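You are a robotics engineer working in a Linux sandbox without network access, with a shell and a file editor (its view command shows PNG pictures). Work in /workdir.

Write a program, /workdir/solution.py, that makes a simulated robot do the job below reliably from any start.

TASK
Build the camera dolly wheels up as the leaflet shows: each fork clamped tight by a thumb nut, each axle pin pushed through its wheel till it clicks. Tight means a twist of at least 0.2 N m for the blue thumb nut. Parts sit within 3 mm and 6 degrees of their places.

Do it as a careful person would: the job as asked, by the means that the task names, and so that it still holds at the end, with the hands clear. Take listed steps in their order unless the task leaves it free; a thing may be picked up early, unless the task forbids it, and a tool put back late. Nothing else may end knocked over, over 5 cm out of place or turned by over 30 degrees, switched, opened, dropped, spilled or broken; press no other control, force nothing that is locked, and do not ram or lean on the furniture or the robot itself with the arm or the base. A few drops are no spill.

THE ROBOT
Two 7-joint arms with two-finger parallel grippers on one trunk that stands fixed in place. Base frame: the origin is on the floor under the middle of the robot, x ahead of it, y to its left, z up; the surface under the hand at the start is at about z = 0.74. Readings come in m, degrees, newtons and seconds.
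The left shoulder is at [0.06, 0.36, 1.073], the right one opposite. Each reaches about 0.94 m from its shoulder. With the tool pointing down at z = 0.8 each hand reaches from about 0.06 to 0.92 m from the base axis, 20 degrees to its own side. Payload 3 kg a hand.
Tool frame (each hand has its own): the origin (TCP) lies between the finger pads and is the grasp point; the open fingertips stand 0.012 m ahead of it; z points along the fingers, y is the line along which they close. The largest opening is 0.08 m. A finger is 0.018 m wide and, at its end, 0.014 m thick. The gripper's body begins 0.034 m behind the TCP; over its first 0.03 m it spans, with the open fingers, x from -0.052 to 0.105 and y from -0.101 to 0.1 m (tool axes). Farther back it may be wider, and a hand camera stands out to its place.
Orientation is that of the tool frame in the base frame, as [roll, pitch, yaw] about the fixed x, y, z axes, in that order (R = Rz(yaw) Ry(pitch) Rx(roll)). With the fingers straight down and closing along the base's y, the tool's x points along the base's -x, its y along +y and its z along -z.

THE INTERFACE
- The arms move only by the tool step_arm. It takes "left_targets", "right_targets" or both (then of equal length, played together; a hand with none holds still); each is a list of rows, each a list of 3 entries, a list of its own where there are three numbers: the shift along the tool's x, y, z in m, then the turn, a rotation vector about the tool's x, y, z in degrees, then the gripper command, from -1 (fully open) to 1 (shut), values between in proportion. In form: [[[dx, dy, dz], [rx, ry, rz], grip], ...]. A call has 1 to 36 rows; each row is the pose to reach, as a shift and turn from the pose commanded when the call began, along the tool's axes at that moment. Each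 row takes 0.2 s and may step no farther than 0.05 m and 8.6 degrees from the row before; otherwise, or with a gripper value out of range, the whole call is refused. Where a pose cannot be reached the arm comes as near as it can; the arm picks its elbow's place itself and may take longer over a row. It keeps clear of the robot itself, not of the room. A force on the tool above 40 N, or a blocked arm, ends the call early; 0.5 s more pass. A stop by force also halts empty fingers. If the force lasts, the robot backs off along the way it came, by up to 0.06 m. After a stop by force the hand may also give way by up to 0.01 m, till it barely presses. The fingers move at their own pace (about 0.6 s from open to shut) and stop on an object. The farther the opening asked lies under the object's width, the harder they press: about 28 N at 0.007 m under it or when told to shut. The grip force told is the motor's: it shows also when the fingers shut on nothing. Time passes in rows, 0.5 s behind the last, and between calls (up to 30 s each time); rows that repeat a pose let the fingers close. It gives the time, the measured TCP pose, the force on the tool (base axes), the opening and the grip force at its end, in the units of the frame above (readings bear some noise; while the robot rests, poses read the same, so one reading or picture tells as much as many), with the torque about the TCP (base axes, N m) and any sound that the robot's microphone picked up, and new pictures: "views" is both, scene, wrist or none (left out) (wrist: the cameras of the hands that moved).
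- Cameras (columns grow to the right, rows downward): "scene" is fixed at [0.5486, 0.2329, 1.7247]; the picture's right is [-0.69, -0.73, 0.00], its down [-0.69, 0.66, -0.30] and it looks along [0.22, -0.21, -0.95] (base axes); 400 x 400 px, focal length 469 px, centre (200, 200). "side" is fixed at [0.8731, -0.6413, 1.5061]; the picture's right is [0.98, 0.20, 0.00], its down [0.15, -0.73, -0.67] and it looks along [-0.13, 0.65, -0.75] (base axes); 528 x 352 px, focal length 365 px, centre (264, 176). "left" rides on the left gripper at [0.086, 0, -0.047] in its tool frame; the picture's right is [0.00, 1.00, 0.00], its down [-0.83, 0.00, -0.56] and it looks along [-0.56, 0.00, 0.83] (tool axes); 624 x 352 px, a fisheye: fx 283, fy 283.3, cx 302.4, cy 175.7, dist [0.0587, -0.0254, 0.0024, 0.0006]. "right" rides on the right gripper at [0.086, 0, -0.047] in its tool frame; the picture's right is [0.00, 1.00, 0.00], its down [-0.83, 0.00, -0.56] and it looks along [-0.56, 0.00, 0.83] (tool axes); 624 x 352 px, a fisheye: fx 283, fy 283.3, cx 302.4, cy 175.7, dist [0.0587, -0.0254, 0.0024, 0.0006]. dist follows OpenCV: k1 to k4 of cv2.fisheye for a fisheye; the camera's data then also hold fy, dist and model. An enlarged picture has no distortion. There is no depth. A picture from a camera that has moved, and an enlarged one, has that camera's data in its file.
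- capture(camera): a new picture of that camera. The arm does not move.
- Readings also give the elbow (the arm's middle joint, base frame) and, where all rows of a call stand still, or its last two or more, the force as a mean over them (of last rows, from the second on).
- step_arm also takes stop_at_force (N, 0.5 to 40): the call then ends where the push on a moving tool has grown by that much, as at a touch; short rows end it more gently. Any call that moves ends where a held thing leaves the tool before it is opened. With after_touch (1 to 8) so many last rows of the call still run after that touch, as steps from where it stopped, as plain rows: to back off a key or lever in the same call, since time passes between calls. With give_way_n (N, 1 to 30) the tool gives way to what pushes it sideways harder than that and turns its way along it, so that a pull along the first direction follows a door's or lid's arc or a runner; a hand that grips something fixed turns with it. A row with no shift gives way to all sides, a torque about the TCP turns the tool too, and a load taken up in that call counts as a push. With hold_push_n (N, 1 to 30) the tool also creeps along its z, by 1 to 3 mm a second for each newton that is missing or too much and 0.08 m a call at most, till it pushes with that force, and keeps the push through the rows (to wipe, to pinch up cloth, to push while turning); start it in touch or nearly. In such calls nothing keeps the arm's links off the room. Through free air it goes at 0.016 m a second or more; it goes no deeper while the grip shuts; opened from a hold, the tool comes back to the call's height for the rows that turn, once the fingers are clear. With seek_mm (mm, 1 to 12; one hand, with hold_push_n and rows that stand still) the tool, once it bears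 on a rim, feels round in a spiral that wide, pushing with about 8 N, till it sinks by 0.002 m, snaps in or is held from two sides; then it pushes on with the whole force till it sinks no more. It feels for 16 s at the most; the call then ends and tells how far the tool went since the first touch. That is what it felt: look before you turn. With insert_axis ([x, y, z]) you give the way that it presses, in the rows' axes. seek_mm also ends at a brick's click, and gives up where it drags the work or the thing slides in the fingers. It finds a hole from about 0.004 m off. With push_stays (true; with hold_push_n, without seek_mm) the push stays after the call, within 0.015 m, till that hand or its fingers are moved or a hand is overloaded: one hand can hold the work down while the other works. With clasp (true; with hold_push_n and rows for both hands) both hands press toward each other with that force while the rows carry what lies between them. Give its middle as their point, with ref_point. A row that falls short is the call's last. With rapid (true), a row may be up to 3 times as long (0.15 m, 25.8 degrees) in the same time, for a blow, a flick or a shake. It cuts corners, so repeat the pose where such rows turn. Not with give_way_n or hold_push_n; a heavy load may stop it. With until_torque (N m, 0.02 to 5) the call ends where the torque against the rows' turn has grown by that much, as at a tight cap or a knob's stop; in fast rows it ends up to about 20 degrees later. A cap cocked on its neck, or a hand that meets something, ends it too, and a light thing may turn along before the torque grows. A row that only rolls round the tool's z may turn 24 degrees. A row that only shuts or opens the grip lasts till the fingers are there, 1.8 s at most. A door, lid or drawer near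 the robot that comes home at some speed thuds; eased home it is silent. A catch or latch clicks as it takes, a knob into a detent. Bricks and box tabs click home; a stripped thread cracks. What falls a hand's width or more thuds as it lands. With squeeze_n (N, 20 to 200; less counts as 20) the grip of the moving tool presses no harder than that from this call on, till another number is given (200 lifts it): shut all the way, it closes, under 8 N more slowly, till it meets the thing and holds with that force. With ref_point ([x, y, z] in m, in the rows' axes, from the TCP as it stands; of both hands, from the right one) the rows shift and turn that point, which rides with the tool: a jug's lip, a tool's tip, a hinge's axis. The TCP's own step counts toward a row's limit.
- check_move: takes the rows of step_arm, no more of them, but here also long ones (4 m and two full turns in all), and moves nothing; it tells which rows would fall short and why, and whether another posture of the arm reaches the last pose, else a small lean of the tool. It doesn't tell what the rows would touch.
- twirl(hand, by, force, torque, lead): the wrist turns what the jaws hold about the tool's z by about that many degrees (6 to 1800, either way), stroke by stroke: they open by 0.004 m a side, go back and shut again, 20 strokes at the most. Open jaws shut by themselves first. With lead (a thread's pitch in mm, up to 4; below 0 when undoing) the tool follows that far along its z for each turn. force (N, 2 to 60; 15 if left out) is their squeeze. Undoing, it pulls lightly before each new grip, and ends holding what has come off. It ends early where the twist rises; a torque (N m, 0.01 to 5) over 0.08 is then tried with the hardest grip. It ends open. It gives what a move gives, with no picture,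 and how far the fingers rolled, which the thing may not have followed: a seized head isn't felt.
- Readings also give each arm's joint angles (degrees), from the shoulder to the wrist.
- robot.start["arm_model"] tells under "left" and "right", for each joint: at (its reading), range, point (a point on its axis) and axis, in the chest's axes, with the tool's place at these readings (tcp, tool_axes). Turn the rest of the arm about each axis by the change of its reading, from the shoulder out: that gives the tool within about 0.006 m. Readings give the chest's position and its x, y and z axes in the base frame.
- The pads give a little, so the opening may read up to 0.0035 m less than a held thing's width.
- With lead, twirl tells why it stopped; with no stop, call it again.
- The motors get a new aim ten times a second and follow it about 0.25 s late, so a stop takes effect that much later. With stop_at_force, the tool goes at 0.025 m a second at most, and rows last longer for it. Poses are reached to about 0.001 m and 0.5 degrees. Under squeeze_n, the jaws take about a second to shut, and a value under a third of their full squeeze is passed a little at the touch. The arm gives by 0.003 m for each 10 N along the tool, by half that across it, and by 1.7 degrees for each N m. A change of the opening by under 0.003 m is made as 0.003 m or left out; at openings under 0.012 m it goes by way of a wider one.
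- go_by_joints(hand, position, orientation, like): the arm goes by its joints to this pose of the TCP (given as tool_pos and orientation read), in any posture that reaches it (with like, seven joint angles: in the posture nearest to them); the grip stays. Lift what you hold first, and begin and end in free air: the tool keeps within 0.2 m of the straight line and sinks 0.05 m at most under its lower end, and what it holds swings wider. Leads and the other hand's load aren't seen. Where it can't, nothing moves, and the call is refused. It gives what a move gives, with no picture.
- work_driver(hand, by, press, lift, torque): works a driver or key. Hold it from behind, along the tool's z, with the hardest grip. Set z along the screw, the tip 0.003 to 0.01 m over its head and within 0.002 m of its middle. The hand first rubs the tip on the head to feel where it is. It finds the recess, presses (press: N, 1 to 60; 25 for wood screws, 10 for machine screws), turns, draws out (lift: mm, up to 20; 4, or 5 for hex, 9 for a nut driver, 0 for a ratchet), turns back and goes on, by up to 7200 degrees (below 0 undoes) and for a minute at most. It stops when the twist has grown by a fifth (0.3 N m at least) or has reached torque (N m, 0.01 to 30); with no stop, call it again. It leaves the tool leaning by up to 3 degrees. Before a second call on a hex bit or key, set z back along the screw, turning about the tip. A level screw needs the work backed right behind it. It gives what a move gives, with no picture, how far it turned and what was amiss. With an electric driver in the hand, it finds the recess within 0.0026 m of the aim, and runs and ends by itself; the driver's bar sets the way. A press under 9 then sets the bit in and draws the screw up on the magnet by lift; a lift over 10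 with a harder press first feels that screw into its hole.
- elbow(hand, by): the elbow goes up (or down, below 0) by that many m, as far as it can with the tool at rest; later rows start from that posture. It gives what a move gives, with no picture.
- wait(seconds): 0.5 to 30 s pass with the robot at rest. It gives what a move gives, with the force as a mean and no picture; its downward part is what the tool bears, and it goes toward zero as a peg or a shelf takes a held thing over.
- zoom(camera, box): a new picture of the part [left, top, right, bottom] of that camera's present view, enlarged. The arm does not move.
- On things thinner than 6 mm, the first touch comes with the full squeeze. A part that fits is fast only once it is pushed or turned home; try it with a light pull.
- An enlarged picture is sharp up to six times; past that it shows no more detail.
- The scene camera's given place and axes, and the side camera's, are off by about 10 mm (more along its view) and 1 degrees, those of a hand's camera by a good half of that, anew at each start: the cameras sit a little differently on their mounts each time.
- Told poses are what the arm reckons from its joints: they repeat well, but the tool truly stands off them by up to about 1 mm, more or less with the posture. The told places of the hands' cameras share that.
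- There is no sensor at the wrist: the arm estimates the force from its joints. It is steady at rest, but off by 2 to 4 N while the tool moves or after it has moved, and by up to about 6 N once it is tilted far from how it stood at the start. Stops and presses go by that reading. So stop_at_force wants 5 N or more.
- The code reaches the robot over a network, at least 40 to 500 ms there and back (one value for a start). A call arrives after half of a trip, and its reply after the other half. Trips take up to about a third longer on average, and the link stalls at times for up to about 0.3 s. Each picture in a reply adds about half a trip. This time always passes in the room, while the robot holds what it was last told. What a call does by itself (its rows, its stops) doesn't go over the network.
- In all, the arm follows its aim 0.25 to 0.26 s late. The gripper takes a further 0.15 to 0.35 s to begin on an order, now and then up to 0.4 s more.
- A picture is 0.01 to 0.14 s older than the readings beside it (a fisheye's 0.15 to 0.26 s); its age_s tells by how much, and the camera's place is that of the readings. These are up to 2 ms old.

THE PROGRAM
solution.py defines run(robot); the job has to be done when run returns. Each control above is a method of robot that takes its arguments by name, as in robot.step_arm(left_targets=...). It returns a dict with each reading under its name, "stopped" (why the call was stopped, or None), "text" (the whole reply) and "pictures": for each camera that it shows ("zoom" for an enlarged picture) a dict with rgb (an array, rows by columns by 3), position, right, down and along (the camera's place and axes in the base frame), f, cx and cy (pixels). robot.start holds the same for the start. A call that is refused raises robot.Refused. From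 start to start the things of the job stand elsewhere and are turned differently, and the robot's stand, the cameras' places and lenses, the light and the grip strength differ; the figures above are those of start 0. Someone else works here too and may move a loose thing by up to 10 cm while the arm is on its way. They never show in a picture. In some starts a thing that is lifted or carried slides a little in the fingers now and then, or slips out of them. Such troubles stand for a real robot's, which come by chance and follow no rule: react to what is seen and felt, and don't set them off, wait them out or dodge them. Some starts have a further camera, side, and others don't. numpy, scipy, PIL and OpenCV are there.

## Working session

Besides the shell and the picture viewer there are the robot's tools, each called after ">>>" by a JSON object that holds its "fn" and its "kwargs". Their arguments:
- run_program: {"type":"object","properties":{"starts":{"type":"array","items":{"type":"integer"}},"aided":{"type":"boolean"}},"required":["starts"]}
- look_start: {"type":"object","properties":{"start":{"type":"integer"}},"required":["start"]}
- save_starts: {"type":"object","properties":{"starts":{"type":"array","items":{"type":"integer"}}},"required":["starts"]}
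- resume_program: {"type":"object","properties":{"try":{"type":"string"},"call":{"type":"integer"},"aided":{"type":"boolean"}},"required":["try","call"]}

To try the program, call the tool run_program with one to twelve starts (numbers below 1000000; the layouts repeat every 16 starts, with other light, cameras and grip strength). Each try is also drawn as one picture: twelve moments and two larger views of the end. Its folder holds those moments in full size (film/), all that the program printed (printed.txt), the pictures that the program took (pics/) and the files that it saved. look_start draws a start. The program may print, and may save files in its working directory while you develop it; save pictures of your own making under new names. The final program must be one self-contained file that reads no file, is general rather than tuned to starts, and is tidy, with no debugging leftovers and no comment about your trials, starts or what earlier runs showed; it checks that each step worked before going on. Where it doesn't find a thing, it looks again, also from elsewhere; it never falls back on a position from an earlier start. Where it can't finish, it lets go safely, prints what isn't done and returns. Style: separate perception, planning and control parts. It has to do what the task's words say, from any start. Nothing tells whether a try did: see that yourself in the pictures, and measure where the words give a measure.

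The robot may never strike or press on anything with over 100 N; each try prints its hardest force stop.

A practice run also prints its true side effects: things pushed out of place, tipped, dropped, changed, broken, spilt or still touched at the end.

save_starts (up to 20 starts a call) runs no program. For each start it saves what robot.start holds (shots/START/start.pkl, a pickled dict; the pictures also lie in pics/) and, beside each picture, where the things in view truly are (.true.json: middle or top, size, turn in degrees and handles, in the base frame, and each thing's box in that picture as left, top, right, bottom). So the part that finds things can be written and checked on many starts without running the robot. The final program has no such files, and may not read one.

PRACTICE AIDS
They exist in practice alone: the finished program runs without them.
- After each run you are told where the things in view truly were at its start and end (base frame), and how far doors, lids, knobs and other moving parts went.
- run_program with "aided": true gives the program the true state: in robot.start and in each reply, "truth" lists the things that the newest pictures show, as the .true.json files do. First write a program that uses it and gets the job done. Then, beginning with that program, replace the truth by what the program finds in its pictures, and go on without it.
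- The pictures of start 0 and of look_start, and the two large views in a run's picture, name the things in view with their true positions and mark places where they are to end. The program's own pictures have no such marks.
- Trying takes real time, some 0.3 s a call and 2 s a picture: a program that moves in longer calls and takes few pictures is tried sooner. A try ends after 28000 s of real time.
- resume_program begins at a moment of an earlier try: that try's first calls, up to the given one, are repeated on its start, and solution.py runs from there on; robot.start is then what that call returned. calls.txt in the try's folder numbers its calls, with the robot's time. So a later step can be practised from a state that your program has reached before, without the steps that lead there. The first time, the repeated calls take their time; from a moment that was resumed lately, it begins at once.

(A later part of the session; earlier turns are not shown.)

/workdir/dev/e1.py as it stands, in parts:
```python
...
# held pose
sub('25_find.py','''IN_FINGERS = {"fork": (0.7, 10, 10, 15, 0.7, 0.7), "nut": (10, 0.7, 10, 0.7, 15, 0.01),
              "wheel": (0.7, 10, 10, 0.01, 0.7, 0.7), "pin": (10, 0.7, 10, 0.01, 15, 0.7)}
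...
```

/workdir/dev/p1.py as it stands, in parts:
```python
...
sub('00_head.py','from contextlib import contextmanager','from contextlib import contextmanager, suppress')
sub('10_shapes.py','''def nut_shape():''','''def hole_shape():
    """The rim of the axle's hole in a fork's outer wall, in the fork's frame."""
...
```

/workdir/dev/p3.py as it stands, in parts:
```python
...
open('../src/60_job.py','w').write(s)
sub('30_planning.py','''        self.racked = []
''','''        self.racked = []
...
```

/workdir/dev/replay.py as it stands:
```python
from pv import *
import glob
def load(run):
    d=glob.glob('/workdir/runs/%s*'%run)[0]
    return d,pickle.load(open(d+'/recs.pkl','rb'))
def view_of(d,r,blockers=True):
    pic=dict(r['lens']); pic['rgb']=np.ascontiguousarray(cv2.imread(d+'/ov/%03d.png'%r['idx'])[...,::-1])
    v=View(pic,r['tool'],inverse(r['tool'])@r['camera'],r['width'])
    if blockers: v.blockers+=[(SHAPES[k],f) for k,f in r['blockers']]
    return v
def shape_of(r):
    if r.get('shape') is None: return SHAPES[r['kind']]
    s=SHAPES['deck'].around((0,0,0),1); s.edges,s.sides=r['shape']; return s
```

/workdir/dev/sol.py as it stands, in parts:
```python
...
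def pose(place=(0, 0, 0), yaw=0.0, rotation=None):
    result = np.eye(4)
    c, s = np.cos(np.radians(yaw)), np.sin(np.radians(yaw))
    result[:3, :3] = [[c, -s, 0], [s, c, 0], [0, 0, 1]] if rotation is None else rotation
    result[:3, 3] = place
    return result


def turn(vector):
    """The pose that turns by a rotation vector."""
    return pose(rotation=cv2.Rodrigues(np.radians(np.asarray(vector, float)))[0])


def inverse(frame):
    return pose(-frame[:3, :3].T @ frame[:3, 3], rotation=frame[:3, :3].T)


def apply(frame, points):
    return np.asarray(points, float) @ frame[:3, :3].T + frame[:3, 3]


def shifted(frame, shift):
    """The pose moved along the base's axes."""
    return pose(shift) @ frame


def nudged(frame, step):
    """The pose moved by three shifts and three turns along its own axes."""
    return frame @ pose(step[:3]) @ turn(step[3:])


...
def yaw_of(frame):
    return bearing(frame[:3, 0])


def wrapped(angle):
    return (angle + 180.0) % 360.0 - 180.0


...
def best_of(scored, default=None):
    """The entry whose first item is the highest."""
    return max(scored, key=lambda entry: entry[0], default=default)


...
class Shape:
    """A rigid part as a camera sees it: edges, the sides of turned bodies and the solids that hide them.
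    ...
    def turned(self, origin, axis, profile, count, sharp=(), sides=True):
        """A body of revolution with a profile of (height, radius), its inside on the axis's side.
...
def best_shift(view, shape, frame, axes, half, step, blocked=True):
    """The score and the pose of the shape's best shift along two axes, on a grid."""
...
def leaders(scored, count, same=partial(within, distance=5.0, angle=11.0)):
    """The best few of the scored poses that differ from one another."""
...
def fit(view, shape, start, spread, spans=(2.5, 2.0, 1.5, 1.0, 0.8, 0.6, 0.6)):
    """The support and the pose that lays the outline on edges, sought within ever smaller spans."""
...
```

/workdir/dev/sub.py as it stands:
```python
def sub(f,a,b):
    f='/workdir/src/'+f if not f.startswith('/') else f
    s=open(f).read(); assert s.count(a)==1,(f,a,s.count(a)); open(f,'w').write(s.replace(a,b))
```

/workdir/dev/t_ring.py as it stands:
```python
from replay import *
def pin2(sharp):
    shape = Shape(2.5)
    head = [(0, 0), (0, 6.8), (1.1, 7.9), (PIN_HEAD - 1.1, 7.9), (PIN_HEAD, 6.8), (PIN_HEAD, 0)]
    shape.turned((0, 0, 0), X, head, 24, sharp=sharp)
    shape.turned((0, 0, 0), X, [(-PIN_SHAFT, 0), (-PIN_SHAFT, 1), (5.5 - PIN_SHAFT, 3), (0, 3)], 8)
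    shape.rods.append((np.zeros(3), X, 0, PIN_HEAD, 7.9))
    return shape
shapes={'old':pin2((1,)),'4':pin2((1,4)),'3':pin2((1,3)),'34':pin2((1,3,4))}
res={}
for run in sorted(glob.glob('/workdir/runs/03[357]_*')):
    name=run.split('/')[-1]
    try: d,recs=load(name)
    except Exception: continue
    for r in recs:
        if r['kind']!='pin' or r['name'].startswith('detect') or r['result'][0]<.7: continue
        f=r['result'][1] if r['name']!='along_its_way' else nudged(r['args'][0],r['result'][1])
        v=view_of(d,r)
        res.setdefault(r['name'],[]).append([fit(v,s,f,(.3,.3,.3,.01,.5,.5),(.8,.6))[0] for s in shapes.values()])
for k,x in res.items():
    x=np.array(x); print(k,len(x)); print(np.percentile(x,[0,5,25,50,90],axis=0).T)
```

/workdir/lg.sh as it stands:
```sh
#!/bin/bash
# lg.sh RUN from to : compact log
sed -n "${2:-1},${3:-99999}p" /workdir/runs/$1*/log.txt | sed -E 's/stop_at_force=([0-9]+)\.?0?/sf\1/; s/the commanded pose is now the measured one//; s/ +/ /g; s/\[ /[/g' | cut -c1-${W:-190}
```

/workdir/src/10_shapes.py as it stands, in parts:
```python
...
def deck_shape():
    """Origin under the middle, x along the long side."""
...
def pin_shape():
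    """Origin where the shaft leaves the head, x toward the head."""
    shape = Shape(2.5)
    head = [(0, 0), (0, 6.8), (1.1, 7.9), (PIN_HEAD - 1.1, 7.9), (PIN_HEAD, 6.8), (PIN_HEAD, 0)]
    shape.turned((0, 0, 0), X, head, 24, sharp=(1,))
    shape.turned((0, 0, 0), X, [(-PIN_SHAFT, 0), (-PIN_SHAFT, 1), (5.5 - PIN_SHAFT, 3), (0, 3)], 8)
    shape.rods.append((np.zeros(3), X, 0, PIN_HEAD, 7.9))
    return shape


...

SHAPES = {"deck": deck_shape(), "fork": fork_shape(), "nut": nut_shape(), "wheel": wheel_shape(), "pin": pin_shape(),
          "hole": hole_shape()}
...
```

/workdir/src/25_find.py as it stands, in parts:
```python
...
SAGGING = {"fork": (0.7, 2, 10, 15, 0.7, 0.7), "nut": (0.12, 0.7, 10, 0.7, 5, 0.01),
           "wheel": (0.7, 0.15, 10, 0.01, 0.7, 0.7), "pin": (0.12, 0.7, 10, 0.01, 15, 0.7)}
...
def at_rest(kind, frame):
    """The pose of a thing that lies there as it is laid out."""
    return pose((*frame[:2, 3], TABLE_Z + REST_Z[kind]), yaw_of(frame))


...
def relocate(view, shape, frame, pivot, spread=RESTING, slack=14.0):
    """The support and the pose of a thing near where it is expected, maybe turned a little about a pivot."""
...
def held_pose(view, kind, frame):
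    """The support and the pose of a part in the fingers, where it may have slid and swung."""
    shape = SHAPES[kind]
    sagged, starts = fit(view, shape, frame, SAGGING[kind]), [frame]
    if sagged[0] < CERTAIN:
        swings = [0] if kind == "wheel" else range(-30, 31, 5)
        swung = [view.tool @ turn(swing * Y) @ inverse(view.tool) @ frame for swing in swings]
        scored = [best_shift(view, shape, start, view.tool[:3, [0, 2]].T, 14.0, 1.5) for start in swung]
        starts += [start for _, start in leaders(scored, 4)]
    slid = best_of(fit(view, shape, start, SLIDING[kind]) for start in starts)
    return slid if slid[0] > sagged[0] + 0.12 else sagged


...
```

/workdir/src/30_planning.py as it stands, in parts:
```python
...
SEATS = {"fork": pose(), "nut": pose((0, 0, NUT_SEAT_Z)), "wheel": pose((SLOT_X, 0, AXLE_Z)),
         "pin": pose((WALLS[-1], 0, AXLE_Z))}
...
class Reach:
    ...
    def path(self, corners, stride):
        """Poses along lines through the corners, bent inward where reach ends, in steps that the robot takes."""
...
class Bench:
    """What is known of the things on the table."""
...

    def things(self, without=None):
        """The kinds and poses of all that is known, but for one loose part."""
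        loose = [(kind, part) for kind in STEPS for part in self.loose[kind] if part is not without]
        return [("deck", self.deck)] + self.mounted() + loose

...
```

```bash
cd /workdir/dev; cat > t_held2.py <<'E'
from replay import *
import sys,time
def pin2(sharp):
    shape = Shape(2.5)
    head = [(0, 0), (0, 6.8), (1.1, 7.9), (PIN_HEAD - 1.1, 7.9), (PIN_HEAD, 6.8), (PIN_HEAD, 0)]
    shape.turned((0, 0, 0), X, head, 24, sharp=sharp)
    shape.turned((0, 0, 0), X, [(-PIN_SHAFT, 0), (-PIN_SHAFT, 1), (5.5 - PIN_SHAFT, 3), (0, 3)], 8)
    shape.rods.append((np.zeros(3), X, 0, PIN_HEAD, 7.9))
    return shape
def held(view, kind, frame, shape, lateral=True, weigh=0):
    sagged = best_of(fit(view, shape, shifted(frame, aside * view.tool[:3, 1]), SAGGING[kind]) for aside in ((0, -0.9, 0.9) if lateral else (0,)))
    starts=[sagged[1]]
    if sagged[0] < CERTAIN:
        swings = [0] if kind == "wheel" else range(-30, 31, 5)
        swung = [view.tool @ turn(swing * Y) @ inverse(view.tool) @ frame for swing in swings]
        scored = [best_shift(view, shape, start, view.tool[:3, [0, 2]].T, 14.0, 1.5) for start in swung]
        starts += [start for _, start in leaders(scored, 4)]
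    slid = best_of(fit(view, shape, start, SLIDING[kind]) for start in starts)
    return slid if slid[0] > sagged[0] + 0.12 else sagged
A,B=pin2((1,)),pin2((1,3))
V={'A':lambda v,f:held(v,'pin',f,A),'B':lambda v,f:held(v,'pin',f,B)}
P={'0':np.zeros(6),'y-':np.array([0,-1.1,0,0,0,0]),'y+':np.array([0,1.1,0,0,0,0]),'z3':np.array([0,0,3,0,0,0]),'z3y':np.array([0,.8,3,0,0,0]),'p6':np.array([0,0,-1,0,-6,0]),'p-6':np.array([0,0,1,0,6,0]),'z5p':np.array([0,0,5,0,5,0])}
TIP=(-36,0,0); stats={}
for run in sorted(glob.glob('/workdir/runs/03[357]_*'))[int(sys.argv[1])::2]:
    name=run.split('/')[-1]
    try: d,recs=load(name)
    except Exception: continue
    rs=[r for r in recs if r['name']=='held_pose' and r['kind']=='pin' and not(name[-2:]=='53' and r['idx'] in(65,67,98,102,105,124))]
    for r in rs:
        v=view_of(d,r); ref=V['A'](v,r['args'][0])[1]
        for k,fn in V.items():
            for p,step in P.items():
                s,f=fn(v,nudged(ref,step)); e=np.linalg.norm((apply(inverse(ref)@f,TIP)-TIP)[1:]); stats.setdefault((p,k),[]).append(e)
for k in sorted(stats): e=np.array(stats[k]); print(k,len(e),'>.5:',sum(e>.5),'>1:',sum(e>1),'>2:',sum(e>2))
E
(python3 t_held2.py 0 > ../o1.txt &) ; time python3 t_held2.py 1 > ../o2.txt; sleep 15; paste ../o1.txt ../o2.txt
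```

```text
('0', 'A') 38 >.5: 1 >1: 0 >2: 0	('0', 'A') 46 >.5: 1 >1: 1 >2: 0
('0', 'B') 38 >.5: 1 >1: 0 >2: 0	('0', 'B') 46 >.5: 3 >1: 1 >2: 0
('p-6', 'A') 38 >.5: 5 >1: 4 >2: 3	('p-6', 'A') 46 >.5: 15 >1: 10 >2: 3
('p-6', 'B') 38 >.5: 3 >1: 0 >2: 0	('p-6', 'B') 46 >.5: 12 >1: 6 >2: 3
('p6', 'A') 38 >.5: 10 >1: 6 >2: 0	('p6', 'A') 46 >.5: 17 >1: 10 >2: 6
('p6', 'B') 38 >.5: 5 >1: 1 >2: 1	('p6', 'B') 46 >.5: 6 >1: 1 >2: 1
('y+', 'A') 38 >.5: 0 >1: 0 >2: 0	('y+', 'A') 46 >.5: 1 >1: 1 >2: 0
('y+', 'B') 38 >.5: 2 >1: 0 >2: 0	('y+', 'B') 46 >.5: 2 >1: 1 >2: 0
('y-', 'A') 38 >.5: 1 >1: 0 >2: 0	('y-', 'A') 46 >.5: 2 >1: 2 >2: 0
('y-', 'B') 38 >.5: 2 >1: 0 >2: 0	('y-', 'B') 46 >.5: 2 >1: 1 >2: 0
('z3', 'A') 38 >.5: 5 >1: 3 >2: 1	('z3', 'A') 46 >.5: 14 >1: 12 >2: 9
('z3', 'B') 38 >.5: 2 >1: 1 >2: 1	('z3', 'B') 46 >.5: 12 >1: 5 >2: 1
('z3y', 'A') 38 >.5: 3 >1: 2 >2: 0	('z3y', 'A') 46 >.5: 9 >1: 7 >2: 6
('z3y', 'B') 38 >.5: 2 >1: 0 >2: 0	('z3y', 'B') 46 >.5: 11 >1: 1 >2: 0
('z5p', 'A') 38 >.5: 1 >1: 1 >2: 0	('z5p', 'A') 46 >.5: 18 >1: 13 >2: 10
('z5p', 'B') 38 >.5: 2 >1: 0 >2: 0	('z5p', 'B') 46 >.5: 13 >1: 4 >2: 2
real	2m26.098s
user	2m22.367s
sys	0m1.414s
```

```bash
cd /workdir/dev; cat > t_ring2.py <<'E'
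from replay import *
exec(open('t_ring.py').read().split("shapes=")[0].split("import *")[1])
A,B=pin2((1,)),pin2((1,3)); x=[]
for run in sorted(glob.glob('/workdir/runs/03[3457]_*')):
    name=run.split('/')[-1]
    try: d,recs=load(name)
    except Exception: continue
    for r in recs:
        if r['kind']!='pin' or r['name']!='detect' or not r['result']: continue
        v=view_of(d,r)
        for s,f in r['result']:
            if s>.3: x.append([fit(v,sh,f,RESTING,(1,1))[0] for sh in(A,B)])
x=np.array(x)
for lo,hi in((.25,.42),(.42,.5),(.5,.6),(.6,1)):
    m=(x[:,0]>=lo)&(x[:,0]<hi); print(lo,hi,m.sum(),np.percentile(x[m,1]-x[m,0],[5,50,95]))
E
time python3 t_ring2.py
```

```text
0.25 0.42 7 [-0.02 -0.02 -0.  ]
0.42 0.5 7 [-0.03 -0.02  0.02]
0.5 0.6 21 [-0.06 -0.    0.01]
0.6 1 95 [-0.08 -0.04  0.01]
real	0m9.099s
user	0m7.725s
sys	0m1.241s
```

```bash
cd /workdir/dev; cat sub.py; python3 - <<'E'
from sub import sub
sub('10_shapes.py','''    shape.turned((0, 0, 0), X, head, 24, sharp=(1,))
''','''    shape.turned((0, 0, 0), X, head, 24, sharp=(1, 3))
''')
sub('10_shapes.py','''SHAPES = {"deck": deck_shape()''','''def joined(parts):
    """One shape made of several, each at a pose that is turned by a half turn at most."""
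    whole = Shape(1.0)
    for shape, frame in parts:
        edges, sides, spin = shape.edges.copy(), shape.sides.copy(), frame[:3, :3].T
        for rows, vectors in ((edges, 4), (sides, 2)):
            rows[:, :3 * vectors] = rows[:, :3 * vectors] @ np.kron(np.eye(vectors), spin)
            rows[:, :3] += frame[:3, 3]
        whole.edges, whole.sides = np.vstack([whole.edges, edges]), np.vstack([whole.sides, sides])
        whole.boxes += [np.sort(apply(frame, box), axis=0) for box in shape.boxes]
        whole.rods += [(apply(frame, origin), axis @ spin, *sizes) for origin, axis, *sizes in shape.rods]
    return whole


SHAPES = {"deck": deck_shape()''')
sub('25_find.py','''    shape = SHAPES[kind]
    sagged, starts = fit(view, shape, frame, SAGGING[kind]), [frame]
''','''    shape, across = SHAPES[kind], view.tool[:3, 1]
    sagged = best_of(fit(view, shape, shifted(frame, aside * across), SAGGING[kind]) for aside in (0, -0.9, 0.9))
    starts = [sagged[1]]
''')
sub('30_planning.py','''    def things(self, without=None):''','''    def assembly(self):
        """The shape of the deck with all that is mounted on it."""
        parts = [(SHAPES[kind], site.offset @ SEATS[kind]) for site in self.sites for kind in site.parts]
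        return joined([(SHAPES["deck"], pose())] + parts)

    def things(self, without=None):''')
E
cd ..; ./build.sh; cat > dev/t_deck2.py <<'E'
from replay import *
import os,sys,time
for run in sys.argv[1:]:
    d,recs=load(run)
    states=sorted((int(os.path.basename(f)[:-4]),f) for f in glob.glob(d+'/states/*.pkl'))
    log=open(d+'/log.txt').read().split('\n')
    for r in recs:
        if r['name']!='detect' or r['kind']!='deck' or r['idx']>140: continue
        n=int([l for l in log if 'detect p%d deck'%r['idx'] in l][0].split('#')[1].split()[0])
        prev=[f for k,f in states if k<=n]
        if not prev: continue
        st=pickle.load(open(prev[-1],'rb')); b=Bench(); b.deck=st['deck']
        for s,(p,g) in zip(b.sites,st['sites']): s.parts=p
        if not any(s.parts for s in b.sites): continue
        v=view_of(d,r); out=[]; known=b.deck; shape=b.assembly(); t=time.time()
        for sc,f in r['result']+[(0,known)]:
            f=at_rest('deck',f)@pose(yaw=180*(abs(wrapped(yaw_of(f)-yaw_of(known)))>90))
            s2,g=relocate(v,shape,f,f[:3,3],slack=25)
            out.append('%.2f>%.2f %s/%.1f'%(sc,s2,g[:2,3].round(1),yaw_of(g)))
        print(run[-2:],r['idx'],[len(s.parts) for s in b.sites],'%.1fs'%(time.time()-t),' | '.join(out),flush=True)
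E
cd dev; time python3 t_deck2.py 037_start53
```

```text
def sub(f,a,b):
    f='/workdir/src/'+f if not f.startswith('/') else f
    s=open(f).read(); assert s.count(a)==1,(f,a,s.count(a)); open(f,'w').write(s.replace(a,b))
53 22 [1, 1, 0, 0] 1.6s 0.53>0.52 [678.4 -40.7]/101.1 | 0.12>0.12 [ 761.1 -213.7]/127.6 | 0.00>0.52 [678.4 -40.7]/101.1
53 24 [1, 1, 0, 0] 1.5s 0.47>0.50 [679.4 -43.1]/101.2 | 0.17>0.15 [ 698.4 -141.9]/100.1 | 0.00>0.50 [679.4 -43.1]/101.2
53 66 [3, 3, 3, 3] 2.3s 0.29>0.53 [681.7 -61.8]/99.2 | 0.00>0.49 [681.7 -61.6]/99.3
53 68 [3, 3, 3, 3] 3.4s 0.24>0.43 [681.  -60.1]/99.1 | 0.13>0.09 [ 815.6 -208.3]/84.2 | 0.00>0.43 [681.  -60.1]/99.1
53 78 [3, 3, 3, 3] 3.5s 0.26>0.40 [683.8 -63.2]/99.6 | 0.15>0.09 [ 816.8 -171.8]/84.3 | 0.00>0.40 [683.1 -62.8]/99.4
53 79 [3, 3, 3, 3] 3.6s 0.26>0.50 [682.7 -63.1]/99.2 | 0.15>0.09 [ 848.  -268.1]/49.1 | 0.00>0.50 [682.7 -63.1]/99.2
53 99 [3, 4, 3, 4] 2.4s 0.22>0.47 [692.7 -95.1]/102.9 | 0.00>0.29 [693.7 -93.4]/101.5
53 103 [3, 4, 3, 4] 3.5s 0.17>0.38 [ 701.4 -111.4]/104.9 | 0.10>0.07 [ 734.6 -290.4]/174.2 | 0.00>0.11 [699.4 -88.4]/110.2
53 104 [3, 4, 3, 4] 2.4s 0.25>0.45 [ 702.  -112.9]/105.4 | 0.00>0.11 [695.1 -86.9]/104.4
53 106 [3, 4, 3, 4] 3.5s 0.23>0.35 [ 701.6 -112.4]/104.9 | 0.15>0.10 [ 743.8 -243.6]/112.0 | 0.00>0.12 [693.8 -84. ]/104.6
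53 107 [3, 4, 3, 4] 3.5s 0.23>0.36 [ 701.6 -113.1]/105.1 | 0.13>0.10 [ 740.2 -245.9]/109.4 | 0.00>0.12 [696.9 -92.8]/107.2
53 108 [3, 4, 3, 4] 3.5s 0.28>0.45 [ 702.6 -113. ]/105.4 | 0.09>0.09 [ 740.6 -230.1]/110.1 | 0.00>0.45 [ 702.6 -113. ]/105.4
53 117 [3, 4, 3, 4] 2.6s 0.14>0.29 [ 719.  -137.7]/110.9 | 0.00>0.43 [ 717.8 -137.4]/110.2
53 118 [3, 4, 3, 4] 3.6s 0.21>0.32 [ 717.6 -135.7]/108.7 | 0.14>0.11 [ 747.5 -232.6]/106.1 | 0.00>0.39 [ 716.8 -136.5]/110.5
53 119 [3, 4, 3, 4] 3.6s 0.17>0.37 [ 715.6 -136.5]/110.0 | 0.15>0.10 [ 746.2 -236.3]/105.1 | 0.00>0.32 [ 715.3 -136.4]/110.4
53 120 [3, 4, 3, 4] 3.5s 0.25>0.43 [ 716.9 -137.1]/109.6 | 0.13>0.08 [ 755.2 -242.8]/110.6 | 0.00>0.43 [ 716.9 -137.1]/109.6
53 125 [3, 4, 3, 4] 3.5s 0.17>0.38 [ 735.8 -175.3]/114.0 | 0.13>0.10 [ 785.7 -280.4]/117.8 | 0.00>0.13 [ 732.3 -160.1]/109.0
53 126 [3, 4, 3, 4] 3.4s 0.18>0.30 [ 734.2 -175. ]/114.7 | 0.13>0.12 [ 897.6 -290.5]/168.3 | 0.00>0.13 [ 733.4 -161.4]/109.2
53 127 [3, 4, 3, 4] 2.2s 0.20>0.46 [ 735.4 -174.6]/113.3 | 0.00>0.12 [ 726.2 -159.7]/114.9
53 128 [3, 4, 3, 4] 2.5s 0.20>0.42 [ 735.7 -174.2]/113.3 | 0.00>0.14 [ 727.5 -155.5]/115.0
53 129 [3, 4, 3, 4] 4.0s 0.19>0.28 [ 735.1 -173. ]/112.7 | 0.12>0.08 [ 889.8 -307. ]/176.4 | 0.00>0.12 [ 733.7 -161.4]/117.8
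53 130 [3, 4, 3, 4] 3.6s 0.18>0.32 [ 736.  -174.7]/112.6 | 0.15>0.12 [ 774.9 -267.8]/112.5 | 0.00>0.12 [ 733.4 -161.4]/109.1
53 131 [3, 4, 3, 4] 4.0s 0.21>0.28 [ 735.2 -174.4]/112.4 | 0.13>0.10 [ 828.9 -290.1]/-159.4 | 0.00>0.13 [ 733.4 -161.6]/109.2
53 132 [3, 4, 3, 4] 2.4s 0.18>0.39 [ 736.8 -172.8]/113.1 | 0.00>0.14 [ 729.1 -157.1]/114.9
53 133 [3, 4, 3, 4] 2.3s 0.20>0.41 [ 735.6 -172.9]/113.3 | 0.00>0.13 [ 728.9 -157. ]/115.0
53 134 [3, 4, 3, 4] 3.1s 0.21>0.29 [ 735.5 -174.6]/112.7 | 0.12>0.08 [ 937.5 -271.5]/-155.9 | 0.00>0.12 [ 729.  -158.1]/112.3
53 135 [3, 4, 3, 4] 3.2s 0.20>0.36 [ 736.9 -174.4]/113.3 | 0.16>0.14 [ 775.7 -265.2]/112.8 | 0.00>0.14 [ 732. -160.]/109.3
53 136 [3, 4, 3, 4] 2.9s 0.25>0.35 [ 736.2 -174.8]/113.4 | 0.14>0.13 [ 775.1 -264.5]/113.5 | 0.00>0.13 [ 733.7 -161.4]/109.2
53 137 [3, 4, 3, 4] 2.2s 0.17>0.43 [ 735.2 -173.1]/113.6 | 0.00>0.13 [ 727.6 -157. ]/114.9
53 138 [3, 4, 3, 4] 2.3s 0.20>0.41 [ 736.1 -173.1]/113.3 | 0.00>0.14 [ 729.1 -157.1]/114.9
53 139 [3, 4, 3, 4] 3.6s 0.22>0.31 [ 735.1 -175.7]/114.4 | 0.12>0.08 [ 921.3 -289.6]/177.7 | 0.00>0.11 [ 720.3 -153.7]/109.0
53 140 [3, 4, 3, 4] 3.4s 0.24>0.35 [ 736.1 -173.7]/113.3 | 0.16>0.13 [ 774.8 -264.2]/112.7 | 0.00>0.13 [ 738.5 -161.7]/106.0
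real	1m39.828s
user	1m46.064s
sys	0m0.597s
```

```bash
cd /workdir/dev; sed -i 's/if not any(s.parts for s in b.sites): continue/pass/' t_deck2.py; R=$(cd ../runs; ls -d 03[357]_* | grep -v start53 | while read r; do [ -f $r/recs.pkl ] && echo $r; done); N=$(echo $R | wc -w); A=$(echo $R | cut -d' ' -f1-$((N/2))); B=$(echo $R | cut -d' ' -f$((N/2+1))-); (python3 t_deck2.py $A > ../o1.txt &); python3 t_deck2.py $B > ../o2.txt; sleep 20; cat ../o1.txt ../o2.txt | sed -E 's/ +/ /g; s/\[ /[/g' | cut -c1-170 | head -90
```

```text
39 9 [0, 0, 0, 0] 0.5s 0.68>0.69 [787.1 -23.8]/86.6 | 0.35>0.34 [792.9 75.7]/86.6 | 0.00>0.69 [787.1 -23.8]/86.6
39 22 [1, 1, 0, 0] 1.4s 0.60>0.64 [694.6 -37.9]/106.0 | 0.19>0.19 [728.9 -159.7]/105.0 | 0.00>0.64 [694.6 -37.9]/106.0
39 24 [1, 1, 0, 0] 1.5s 0.41>0.63 [694.9 -38.2]/106.1 | 0.17>0.20 [730.7 -158.8]/107.0 | 0.00>0.63 [694.9 -38.2]/106.1
39 55 [2, 3, 2, 3] 3.3s 0.41>0.64 [692. -35.8]/104.4 | 0.15>0.12 [776.3 -208.2]/15.4 | 0.00>0.64 [692. -35.8]/104.4
39 58 [2, 3, 2, 3] 1.6s 0.42>0.66 [692.1 -35.2]/104.5 | 0.15>0.18 [716.3 -133.8]/103.2 | 0.00>0.66 [692.1 -35.2]/104.5
39 64 [2, 3, 2, 3] 2.7s 0.42>0.64 [692.2 -35.4]/104.4 | 0.18>0.16 [828.6 -194.4]/61.8 | 0.00>0.64 [692.2 -35.4]/104.4
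39 71 [3, 3, 2, 3] 2.1s 0.37>0.62 [692.5 -36.1]/104.5 | 0.00>0.62 [692.5 -36.1]/104.5
39 72 [3, 3, 2, 3] 3.2s 0.40>0.63 [692.9 -35.5]/104.6 | 0.15>0.18 [717.6 -131.9]/104.2 | 0.00>0.63 [692.9 -35.5]/104.6
39 73 [3, 3, 2, 3] 3.4s 0.43>0.65 [692.1 -35.7]/104.5 | 0.18>0.15 [717.4 -131.6]/104.7 | 0.00>0.65 [692.1 -35.7]/104.5
39 74 [3, 3, 2, 3] 2.9s 0.43>0.65 [691.8 -35.5]/104.6 | 0.15>0.13 [720.8 -148.2]/104.7 | 0.00>0.65 [691.8 -35.5]/104.6
39 75 [3, 3, 2, 3] 1.4s 0.42>0.65 [692. -35.5]/104.6 | 0.16>0.10 [827.5 -201.6]/90.0 | 0.00>0.65 [692. -35.5]/104.6
39 76 [3, 3, 2, 3] 1.9s 0.35>0.62 [692.5 -35.6]/104.4 | 0.00>0.62 [692.5 -35.6]/104.4
39 77 [3, 3, 2, 3] 2.9s 0.41>0.63 [692.6 -35.5]/104.5 | 0.14>0.11 [739.8 -156.7]/116.2 | 0.00>0.63 [692.6 -35.5]/104.5
39 78 [3, 3, 2, 3] 3.6s 0.41>0.63 [691.9 -35.6]/104.4 | 0.15>0.10 [777.2 -202.9]/12.9 | 0.00>0.63 [691.9 -35.6]/104.4
39 79 [3, 3, 2, 3] 3.3s 0.26>0.64 [692.1 -35.5]/104.5 | 0.14>0.11 [732.8 -165.1]/110.7 | 0.00>0.64 [692.1 -35.6]/104.5
39 80 [3, 3, 2, 3] 3.5s 0.39>0.64 [692.5 -34.9]/104.6 | 0.17>0.09 [838.3 -217.1]/93.2 | 0.00>0.64 [692.5 -34.9]/104.6
39 81 [3, 3, 2, 3] 3.0s 0.24>0.58 [692.1 -36.1]/104.3 | 0.16>0.11 [762.2 -203.1]/12.8 | 0.00>0.61 [692.5 -36. ]/104.5
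39 82 [3, 3, 2, 3] 3.5s 0.37>0.62 [692.8 -35.1]/104.5 | 0.16>0.12 [737.1 -157. ]/114.8 | 0.00>0.62 [692.8 -35.1]/104.5
39 83 [3, 3, 2, 3] 3.2s 0.43>0.64 [692.1 -35.9]/104.4 | 0.15>0.13 [848.8 -166.5]/107.0 | 0.00>0.64 [692.1 -35.9]/104.4
39 84 [3, 3, 2, 3] 3.3s 0.26>0.64 [691.9 -35.3]/104.6 | 0.14>0.13 [721.1 -148.2]/104.6 | 0.00>0.64 [692. -35.4]/104.6
39 85 [3, 3, 2, 3] 3.4s 0.40>0.64 [692.3 -35.7]/104.5 | 0.14>0.21 [717.4 -132.8]/104.6 | 0.00>0.64 [692.3 -35.7]/104.5
39 86 [3, 3, 2, 3] 2.4s 0.39>0.62 [692.1 -35.8]/104.5 | 0.00>0.62 [692.1 -35.8]/104.5
39 87 [3, 3, 2, 3] 3.4s 0.40>0.64 [692.5 -35.3]/104.6 | 0.14>0.19 [717.7 -132.3]/104.8 | 0.00>0.64 [692.5 -35.3]/104.6
39 88 [3, 3, 2, 3] 3.4s 0.28>0.63 [692.6 -35.6]/104.4 | 0.19>0.18 [718.2 -132.5]/104.8 | 0.00>0.63 [692.6 -35.5]/104.4
39 89 [3, 3, 2, 3] 3.3s 0.41>0.64 [692.6 -35.4]/104.5 | 0.14>0.18 [717.3 -132.3]/104.4 | 0.00>0.64 [692.6 -35.4]/104.5
40 9 [0, 0, 0, 0] 0.9s 0.64>0.64 [802.7 6.8]/71.9 | 0.15>0.18 [817.5 -200.7]/0.5 | 0.00>0.64 [802.7 6.8]/71.9
40 22 [1, 1, 0, 0] 1.5s 0.61>0.56 [701.7 -48.8]/100.9 | 0.16>0.14 [697. -218.5]/175.1 | 0.00>0.56 [701.7 -48.8]/100.9
40 46 [2, 2, 2, 2] 3.0s 0.32>0.48 [699.2 -46.6]/98.7 | 0.14>0.09 [808. -179.8]/178.1 | 0.00>0.46 [699.2 -46.8]/98.9
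51 9 [0, 0, 0, 0] 0.5s 0.66>0.65 [785.2 -18.1]/104.1 | 0.26>0.26 [901.4 11.1]/104.2 | 0.00>0.65 [785.2 -18.1]/104.1
51 24 [1, 1, 0, 0] 1.4s 0.55>0.58 [687.8 -29.5]/81.3 | 0.14>0.11 [633. 82.8]/88.7 | 0.00>0.58 [687.8 -29.5]/81.3
51 37 [2, 1, 1, 1] 2.2s 0.40>0.52 [679.4 -34.1]/73.5 | 0.15>0.13 [718.3 89.8]/71.0 | 0.00>0.52 [679.4 -34.1]/73.5
51 41 [2, 1, 1, 1] 2.2s 0.33>0.56 [679.6 -34. ]/73.5 | 0.18>0.11 [654.1 -120.9]/72.6 | 0.00>0.56 [679.6 -34. ]/73.5
51 56 [2, 2, 1, 2] 2.4s 0.26>0.48 [674.5 -19.5]/70.7 | 0.17>0.12 [812.7 -128.3]/6.4 | 0.00>0.45 [674.8 -19.7]/70.8
51 57 [2, 2, 1, 2] 2.6s 0.27>0.50 [674.6 -20.4]/69.7 | 0.16>0.14 [709.8 70.3]/68.4 | 0.00>0.50 [674.6 -20.4]/69.7
52 9 [0, 0, 0, 0] 0.5s 0.69>0.68 [810.7 -70.1]/86.2 | 0.18>0.23 [690.3 -61.6]/85.7 | 0.00>0.68 [810.7 -70.1]/86.2
52 33 [0, 0, 0, 0] 1.0s 0.55>0.55 [809.8 -69.4]/86.2 | 0.12>0.17 [863.6 -252.2]/147.7 | 0.00>0.55 [809.6 -69.5]/86.2
52 40 [1, 1, 0, 0] 1.5s 0.59>0.60 [737.6 -33.5]/66.9 | 0.16>0.14 [721.5 235.5]/14.9 | 0.00>0.60 [737.6 -33.5]/66.9
52 45 [1, 1, 0, 1] 1.1s 0.41>0.51 [673.2 -42.6]/85.3 | 0.00>0.51 [673.2 -42.6]/85.3
52 67 [2, 2, 2, 2] 1.9s 0.35>0.55 [671.7 -42.9]/76.4 | 0.00>0.55 [671.7 -42.9]/76.4
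54 9 [0, 0, 0, 0] 1.0s 0.62>0.62 [821.8 -32.9]/117.2 | 0.24>0.25 [776.2 56. ]/117.4 | 0.00>0.62 [821.8 -32.9]/117.2
54 29 [1, 1, 0, 0] 1.4s 0.54>0.50 [700.4 19.9]/81.6 | 0.15>0.11 [718.2 139.5]/81.4 | 0.00>0.50 [700.4 19.9]/81.6
54 38 [1, 1, 1, 1] 1.3s 0.31>0.35 [700. 19.9]/82.6 | 0.00>0.42 [699.4 19.7]/81.9
54 39 [1, 1, 1, 1] 1.2s 0.40>0.46 [699.4 19. ]/82.0 | 0.00>0.46 [699.4 19. ]/82.0
56 9 [0, 0, 0, 0] 0.4s 0.66>0.66 [803.6 5.7]/71.2 | 0.26>0.26 [917.3 -33.1]/71.1 | 0.00>0.66 [803.6 5.7]/71.2
56 22 [1, 1, 0, 0] 1.1s 0.60>0.60 [696.3 -49.4]/100.4 | 0.24>0.22 [714. -147.1]/100.2 | 0.00>0.60 [696.3 -49.4]/100.4
56 24 [1, 1, 0, 0] 1.2s 0.59>0.59 [695.5 -49.9]/100.8 | 0.22>0.20 [713.4 -147.8]/100.4 | 0.00>0.59 [695.5 -49.9]/100.8
57 9 [0, 0, 0, 0] 0.4s 0.70>0.70 [792.4 0.4]/107.7 | 0.35>0.35 [906.7 37. ]/107.8 | 0.00>0.70 [792.4 0.4]/107.7
57 22 [1, 1, 0, 0] 1.2s 0.37>0.62 [702.2 -14.3]/90.6 | 0.21>0.20 [703.5 -142.2]/91.0 | 0.00>0.62 [702.2 -14.3]/90.6
58 9 [0, 0, 0, 0] 0.4s 0.70>0.69 [784.8 -66.6]/94.7 | 0.26>0.27 [904.4 -56.6]/94.9 | 0.00>0.69 [784.8 -66.6]/94.7
58 22 [1, 1, 0, 0] 1.4s 0.60>0.60 [684.7 -96. ]/114.4 | 0.16>0.12 [632.9 153.5]/104.0 | 0.00>0.60 [684.7 -96. ]/114.4
59 9 [0, 0, 0, 0] 0.4s 0.77>0.78 [759.3 -32.2]/88.9 | 0.30>0.30 [639.6 -30.1]/89.1 | 0.00>0.78 [759.3 -32.2]/88.9
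59 22 [1, 1, 0, 0] 1.5s 0.57>0.59 [692.8 -30.7]/99.2 | 0.12>0.11 [810. -237.3]/-179.5 | 0.00>0.59 [692.8 -30.7]/99.2
59 34 [1, 2, 1, 1] 1.1s 0.51>0.67 [691.9 -30.8]/100.1 | 0.13>0.12 [844. -168.1]/67.8 | 0.00>0.67 [691.9 -30.8]/100.1
59 42 [2, 2, 1, 1] 1.6s 0.22>0.53 [691.6 -31.2]/98.3 | 0.00>0.53 [692. -31.1]/98.0
59 43 [2, 2, 1, 1] 2.3s 0.28>0.54 [690.1 -30.5]/98.3 | 0.12>0.08 [763.9 -248.1]/122.3 | 0.00>0.54 [690.1 -30.5]/98.3
60 9 [0, 0, 0, 0] 0.5s 0.72>0.72 [812.9 -65.8]/104.2 | 0.27>0.27 [696.2 -95.4]/104.3 | 0.00>0.72 [812.9 -65.8]/104.2
60 29 [1, 1, 0, 0] 0.8s 0.63>0.68 [726.1 -19.2]/80.5 | 0.24>0.16 [742.2 79. ]/80.5 | 0.00>0.68 [726.1 -19.2]/80.5
60 34 [1, 1, 0, 1] 1.8s 0.51>0.56 [673.1 -66. ]/103.2 | 0.18>0.18 [870.7 -317.7]/-176.9 | 0.00>0.56 [673.1 -66. ]/103.2
60 39 [1, 1, 1, 1] 1.7s 0.56>0.62 [673.2 -66.1]/103.3 | 0.00>0.62 [673.2 -66.1]/103.3
61 9 [0, 0, 0, 0] 1.1s 0.53>0.53 [762.4 -13.7]/90.8 | 0.25>0.25 [642.6 -15.7]/91.2 | 0.00>0.53 [762.4 -13.7]/90.8
61 22 [1, 1, 0, 0] 0.8s 0.68>0.74 [702.6 -50.4]/107.8 | 0.25>0.23 [732.8 -145.2]/107.6 | 0.00>0.74 [702.6 -50.4]/107.8
61 39 [2, 1, 2, 1] 2.6s 0.30>0.39 [698.2 -52. ]/105.7 | 0.10>0.10 [800.4 -240.4]/39.4 | 0.00>0.39 [698.2 -52. ]/105.7
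62 9 [0, 0, 0, 0] 0.5s 0.66>0.65 [793.8 -13.6]/73.8 | 0.18>0.20 [678. 20.3]/73.2 | 0.00>0.65 [793.8 -13.6]/73.8
62 19 [1, 0, 0, 0] 1.1s 0.43>0.60 [794.6 -14.8]/73.8 | 0.18>0.17 [706.8 233. ]/-9.6 | 0.00>0.60 [794.6 -14.8]/73.8
62 28 [1, 1, 0, 0] 1.5s 0.47>0.58 [726.4 -15.4]/63.3 | 0.18>0.14 [783. 98.3]/63.9 | 0.00>0.58 [726.4 -15.4]/63.3
62 30 [1, 1, 0, 0] 0.7s 0.59>0.66 [726.9 -15.5]/63.2 | 0.17>0.15 [768.6 72.1]/65.4 | 0.00>0.66 [726.9 -15.5]/63.2
62 35 [1, 1, 0, 0] 1.4s 0.50>0.58 [726.3 -15.1]/63.3 | 0.24>0.18 [769.7 72.7]/63.7 | 0.00>0.58 [726.3 -15.1]/63.3
62 42 [1, 1, 0, 1] 1.9s 0.56>0.62 [675.2 -27.1]/79.6 | 0.26>0.16 [829.7 260.6]/16.0 | 0.00>0.62 [675.2 -27.1]/79.6
62 47 [1, 1, 1, 1] 2.1s 0.58>0.64 [673.3 -24.1]/80.5 | 0.18>0.12 [658.3 -113.5]/80.3 | 0.00>0.64 [673.3 -24.1]/80.5
```

```bash
cd /workdir; W=170 ./lg.sh 037_start53 1 50 | grep -v " mount \["; for r in runs/03[3457]_*; do echo -n "$(basename $r) "; grep -B1 -E "\-> calibrate" $r/log.txt | grep mount | sed -E 's/.*mount //' | tr '\n' ' '; echo; done
```

```text
 0.0 #0 == survey
 2.8 #1 r 8 [520.3 -400.2 960.4] hd-0/0 F [0.3 0.4 1. ] Tz -0.04 w80.1/0 j7 -4.5 
 4.8 #2 l 7 [519.9 400.4 959.4] hd-0/0 F [0. 0.3 -0.6] Tz -0.01 w80.1/0 j7 -4.3 
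 4.8 #2 == calibrated_overview left
 4.8 #2 == overview left 0
 7.0 #3 l 8 [699.6 269.9 992.3] hd0/14 F [1. 0.2 -0.5] Tz 0.07 w80.1/0 j7 6.5 
 9.9 #5 l 9 [699.3 20.5 992.9] hd-0/14 F [0.5 -0.2 -2.1] Tz -0.09 w80.1/0 j7 26.4 
 9.9 #6 == calibration_forks left 
 9.9 #6 detect p1 fork 17.6s 0.70[612.7 144.5 770.9]/82/t0 0.30[893.8 207.2 751.5]/69/t0 0.05[912.1 257.9 751.2]/-108/t0
 9.9 #6 detect p2 fork 28.3s 0.63[614.1 -106.1 772.3]/-88/t0 0.61[602.5 20.3 772.2]/86/t0 0.57[612.6 142. 773.1]/82/t0
 9.9 #6 == calibrate left [609. 116.8 755.6]
 24.2 #7 l 7 [614.9 143.5 847.2] hd-0/0 F [0.2 0.6 0.9] Tz 0.06 w80.1/0 j7 21.7 
 24.2 #8 relocate p3 fork 0.71 [-2.8 2.7 -2.5 -0.4 -0.1 0.5] at [605.9 114.4 753.1] 83.2 
 28.7 #9 l 15 [611.2 116.1 924.6] hd-90/25 F [1.8 1.9 -1. ] Tz -0.06 w80.1/0 j7 -44.8 
 28.7 #10 relocate p4 fork 0.76 [9.4 -7.3 2.9 0.3 -0.9 0. ] at [614.4 121.7 742.9] 83.2 
 33.2 #11 l 15 [625.6 141.5 844.7] hd-180/0 F [-0.5 0.1 0.3] Tz 0.09 w80.1/0 j7 -142.9 
 33.2 #12 relocate p5 fork 0.87 [0.8 0.3 0.1 0. -0.3 0.2] at [615. 114.3 740.1] 83.6 
 37.0 #13 l 12 [625.1 177.7 856.7] hd-100/10 F [-0.1 -0.3 -0.6] Tz 0.03 w80.1/0 j7 -86.5 
 37.0 #14 relocate p6 fork 0.74 [0.1 -0.6 0.5 0.1 -0.1 -0.3] at [615.1 113.9 740.5] 82.3 
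 41.5 #15 l 15 [640.8 133.9 889.1] hd-20/25 F [1.3 1.5 0.1] Tz -0.02 w80.1/0 j7 1.3 
 41.5 #16 relocate p7 fork 0.80 [0.2 0.6 0.1 0.7 0.1 0.2] at [613.6 114.2 740.1] 81.6 
 41.5 #16 -> calibrate True
 41.5 #16 == calibrated_overview right
 41.5 #16 == overview right 0
 45.3 #17 l 11 [519.7 400.4 960.1] hd0/0 F [0.3 1.7 -0.1] Tz -0.01 w80.1/0 j7 -4.1 
 47.5 #18 r 7 [699.2 -328.7 991.9] hd0/14 F [0.1 -0.2 0.1] Tz -0.14 w80.1/0 j7 2.2 
 50.3 #20 r 9 [699.7 -80.5 992.9] hd0/14 F [-0.4 -0.5 -0.3] Tz 0.04 w80.1/0 j7 22.4 
 50.3 #21 == calibration_forks right 
 50.3 #21 detect p8 fork 9.1s 0.60[659. -226.9 764. ]/-99/t0 0.36[829.4 -190.6 758.2]/-142/t0 0.35[752.4 -251.8 753.1]/39/t0
 50.3 #21 detect p9 fork 24.1s 0.68[616. -104.1 757.5]/-88/t0 0.66[605.4 22.7 758.5]/86/t0 0.66[657.5 -222.3 757.5]/-99/t0
033_start39 [-1.38, 0.25, -0.96, 0.45, 0.31, -0.17] 0.15 [-7.84, 0.8, 2.52, -0.02, 0.13, 0.09] 0.24 
033_start40 [0.95, -3.49, 1.34, -0.48, -0.58, 0.99] 0.23 [-0.19, 1.95, -5.03, -0.03, -0.29, -1.16] 0.28 
033_start41 [2.57, -2.13, -0.71, -0.45, -0.21, -0.18] 0.20 [6.56, 4.7, -8.07, 0.04, 0.06, -0.48] 0.14 
033_start42 [0.83, 2.4, 11.26, -0.19, -0.34, 0.55] 0.13 [1.17, -4.77, -5.53, 0.46, -0.24, -0.08] 0.14 
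034_start10 [2.83, -6.74, 6.83, -0.14, -0.22, -0.17] 0.14 [-2.23, 1.11, -10.47, -0.05, -0.03, 0.51] 0.13 
034_start13 [-2.13, 0.31, -1.1, 0.78, -0.15, 0.48] 0.40 [-3.52, 5.05, 14.71, -0.02, 0.57, -1.4] 0.19 
034_start3 [0.57, -8.2, -2.81, -0.38, -0.59, 1.14] 0.28 [-3.98, -2.9, 9.09, -0.11, 0.17, -1.03] 0.23 
034_start7 [13.6, -8.97, -6.12, -0.66, -0.68, 2.63] 0.73 [12.56, -7.61, -5.97, -0.16, -0.28, 0.99] 0.43 [4.28, 0.62, -5.16, -0.21, -0.27, 0.38] 0.15 
035_start43 [-0.86, 0.37, 1.11, 0.15, 0.54, 0.02] 0.17 [-0.16, -1.46, 0.17, -0.13, -0.07, 0.54] 0.15 
035_start44 [-0.01, 1.89, 16.37, 0.07, -0.28, 0.67] 0.19 [3.84, 0.94, 1.4, -0.27, -0.22, 0.18] 0.17 
035_start46 [-0.26, 0.31, -1.69, -0.37, 0.1, 0.19] 0.09 [3.67, -0.61, -5.72, -0.34, -0.3, 0.88] 0.12 
035_start55 [4.11, 0.26, -6.77, 0.03, -0.05, 0.22] 0.16 [0.34, -3.33, 7.04, -0.41, -0.03, -0.99] 0.15 
037_start49 [-6.49, -0.14, -0.37, 0.14, -0.72, 0.48] 0.15 [-0.43, 5.63, 0.09, -0.63, -0.2, -0.95] 0.16 
037_start51 [-6.21, 0.86, 9.48, -0.61, 0.86, -0.31] 0.27 [-1.3, -1.35, -5.01, -0.28, 0.41, -0.15] 0.24 
037_start52 [-0.98, 4.12, 0.81, -0.18, -0.17, 0.03] 0.17 [1.0, -1.79, 4.91, -0.8, 0.32, -0.17] 0.17 
037_start53 [1.29, -0.8, 16.17, -0.19, -0.7, 1.36] 0.29 [-1.45, 0.68, 0.78, -0.48, -0.48, -0.68] 0.12 
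037_start54 [-2.88, 2.62, 2.11, 0.12, 0.15, 0.24] 0.33 [-0.27, -3.98, 5.71, 0.03, 0.23, -0.98] 0.24 
037_start56 [-8.23, 1.65, 2.07, -0.26, -0.16, 0.02] 0.21 [2.56, -0.97, 11.34, -0.21, 0.4, -0.31] 0.11 
037_start57 [2.77, -0.95, 3.59, -0.76, -0.37, 0.04] 0.43 [6.32, -0.36, 5.28, -0.72, -0.47, -0.16] 0.25 
037_start58 [0.35, -6.62, 9.71, -0.12, 0.36, 0.5] 0.15 [-1.12, -1.43, -1.2, -0.14, 0.48, -0.48] 0.18 
037_start59 [0.21, 4.24, 5.54, -0.25, -0.52, 1.43] 0.16 [2.04, 5.22, 1.87, -0.38, -0.96, -1.05] 0.16 
037_start60 [-3.64, 3.01, -4.01, -0.21, 0.23, -0.03] 0.14 [1.43, -4.93, 4.59, -0.62, 0.23, 0.36] 0.08 
037_start61 [-3.07, -1.17, 17.44, -0.32, -0.43, 0.6] 0.23 [-0.53, -0.02, 0.24, -0.12, 0.08, -0.55] 0.20 
037_start62 [3.12, -1.01, -2.65, 0.04, -0.48, 1.0] 0.10 [0.06, 2.08, -13.27, -0.05, 0.09, -0.04] 0.14 
```

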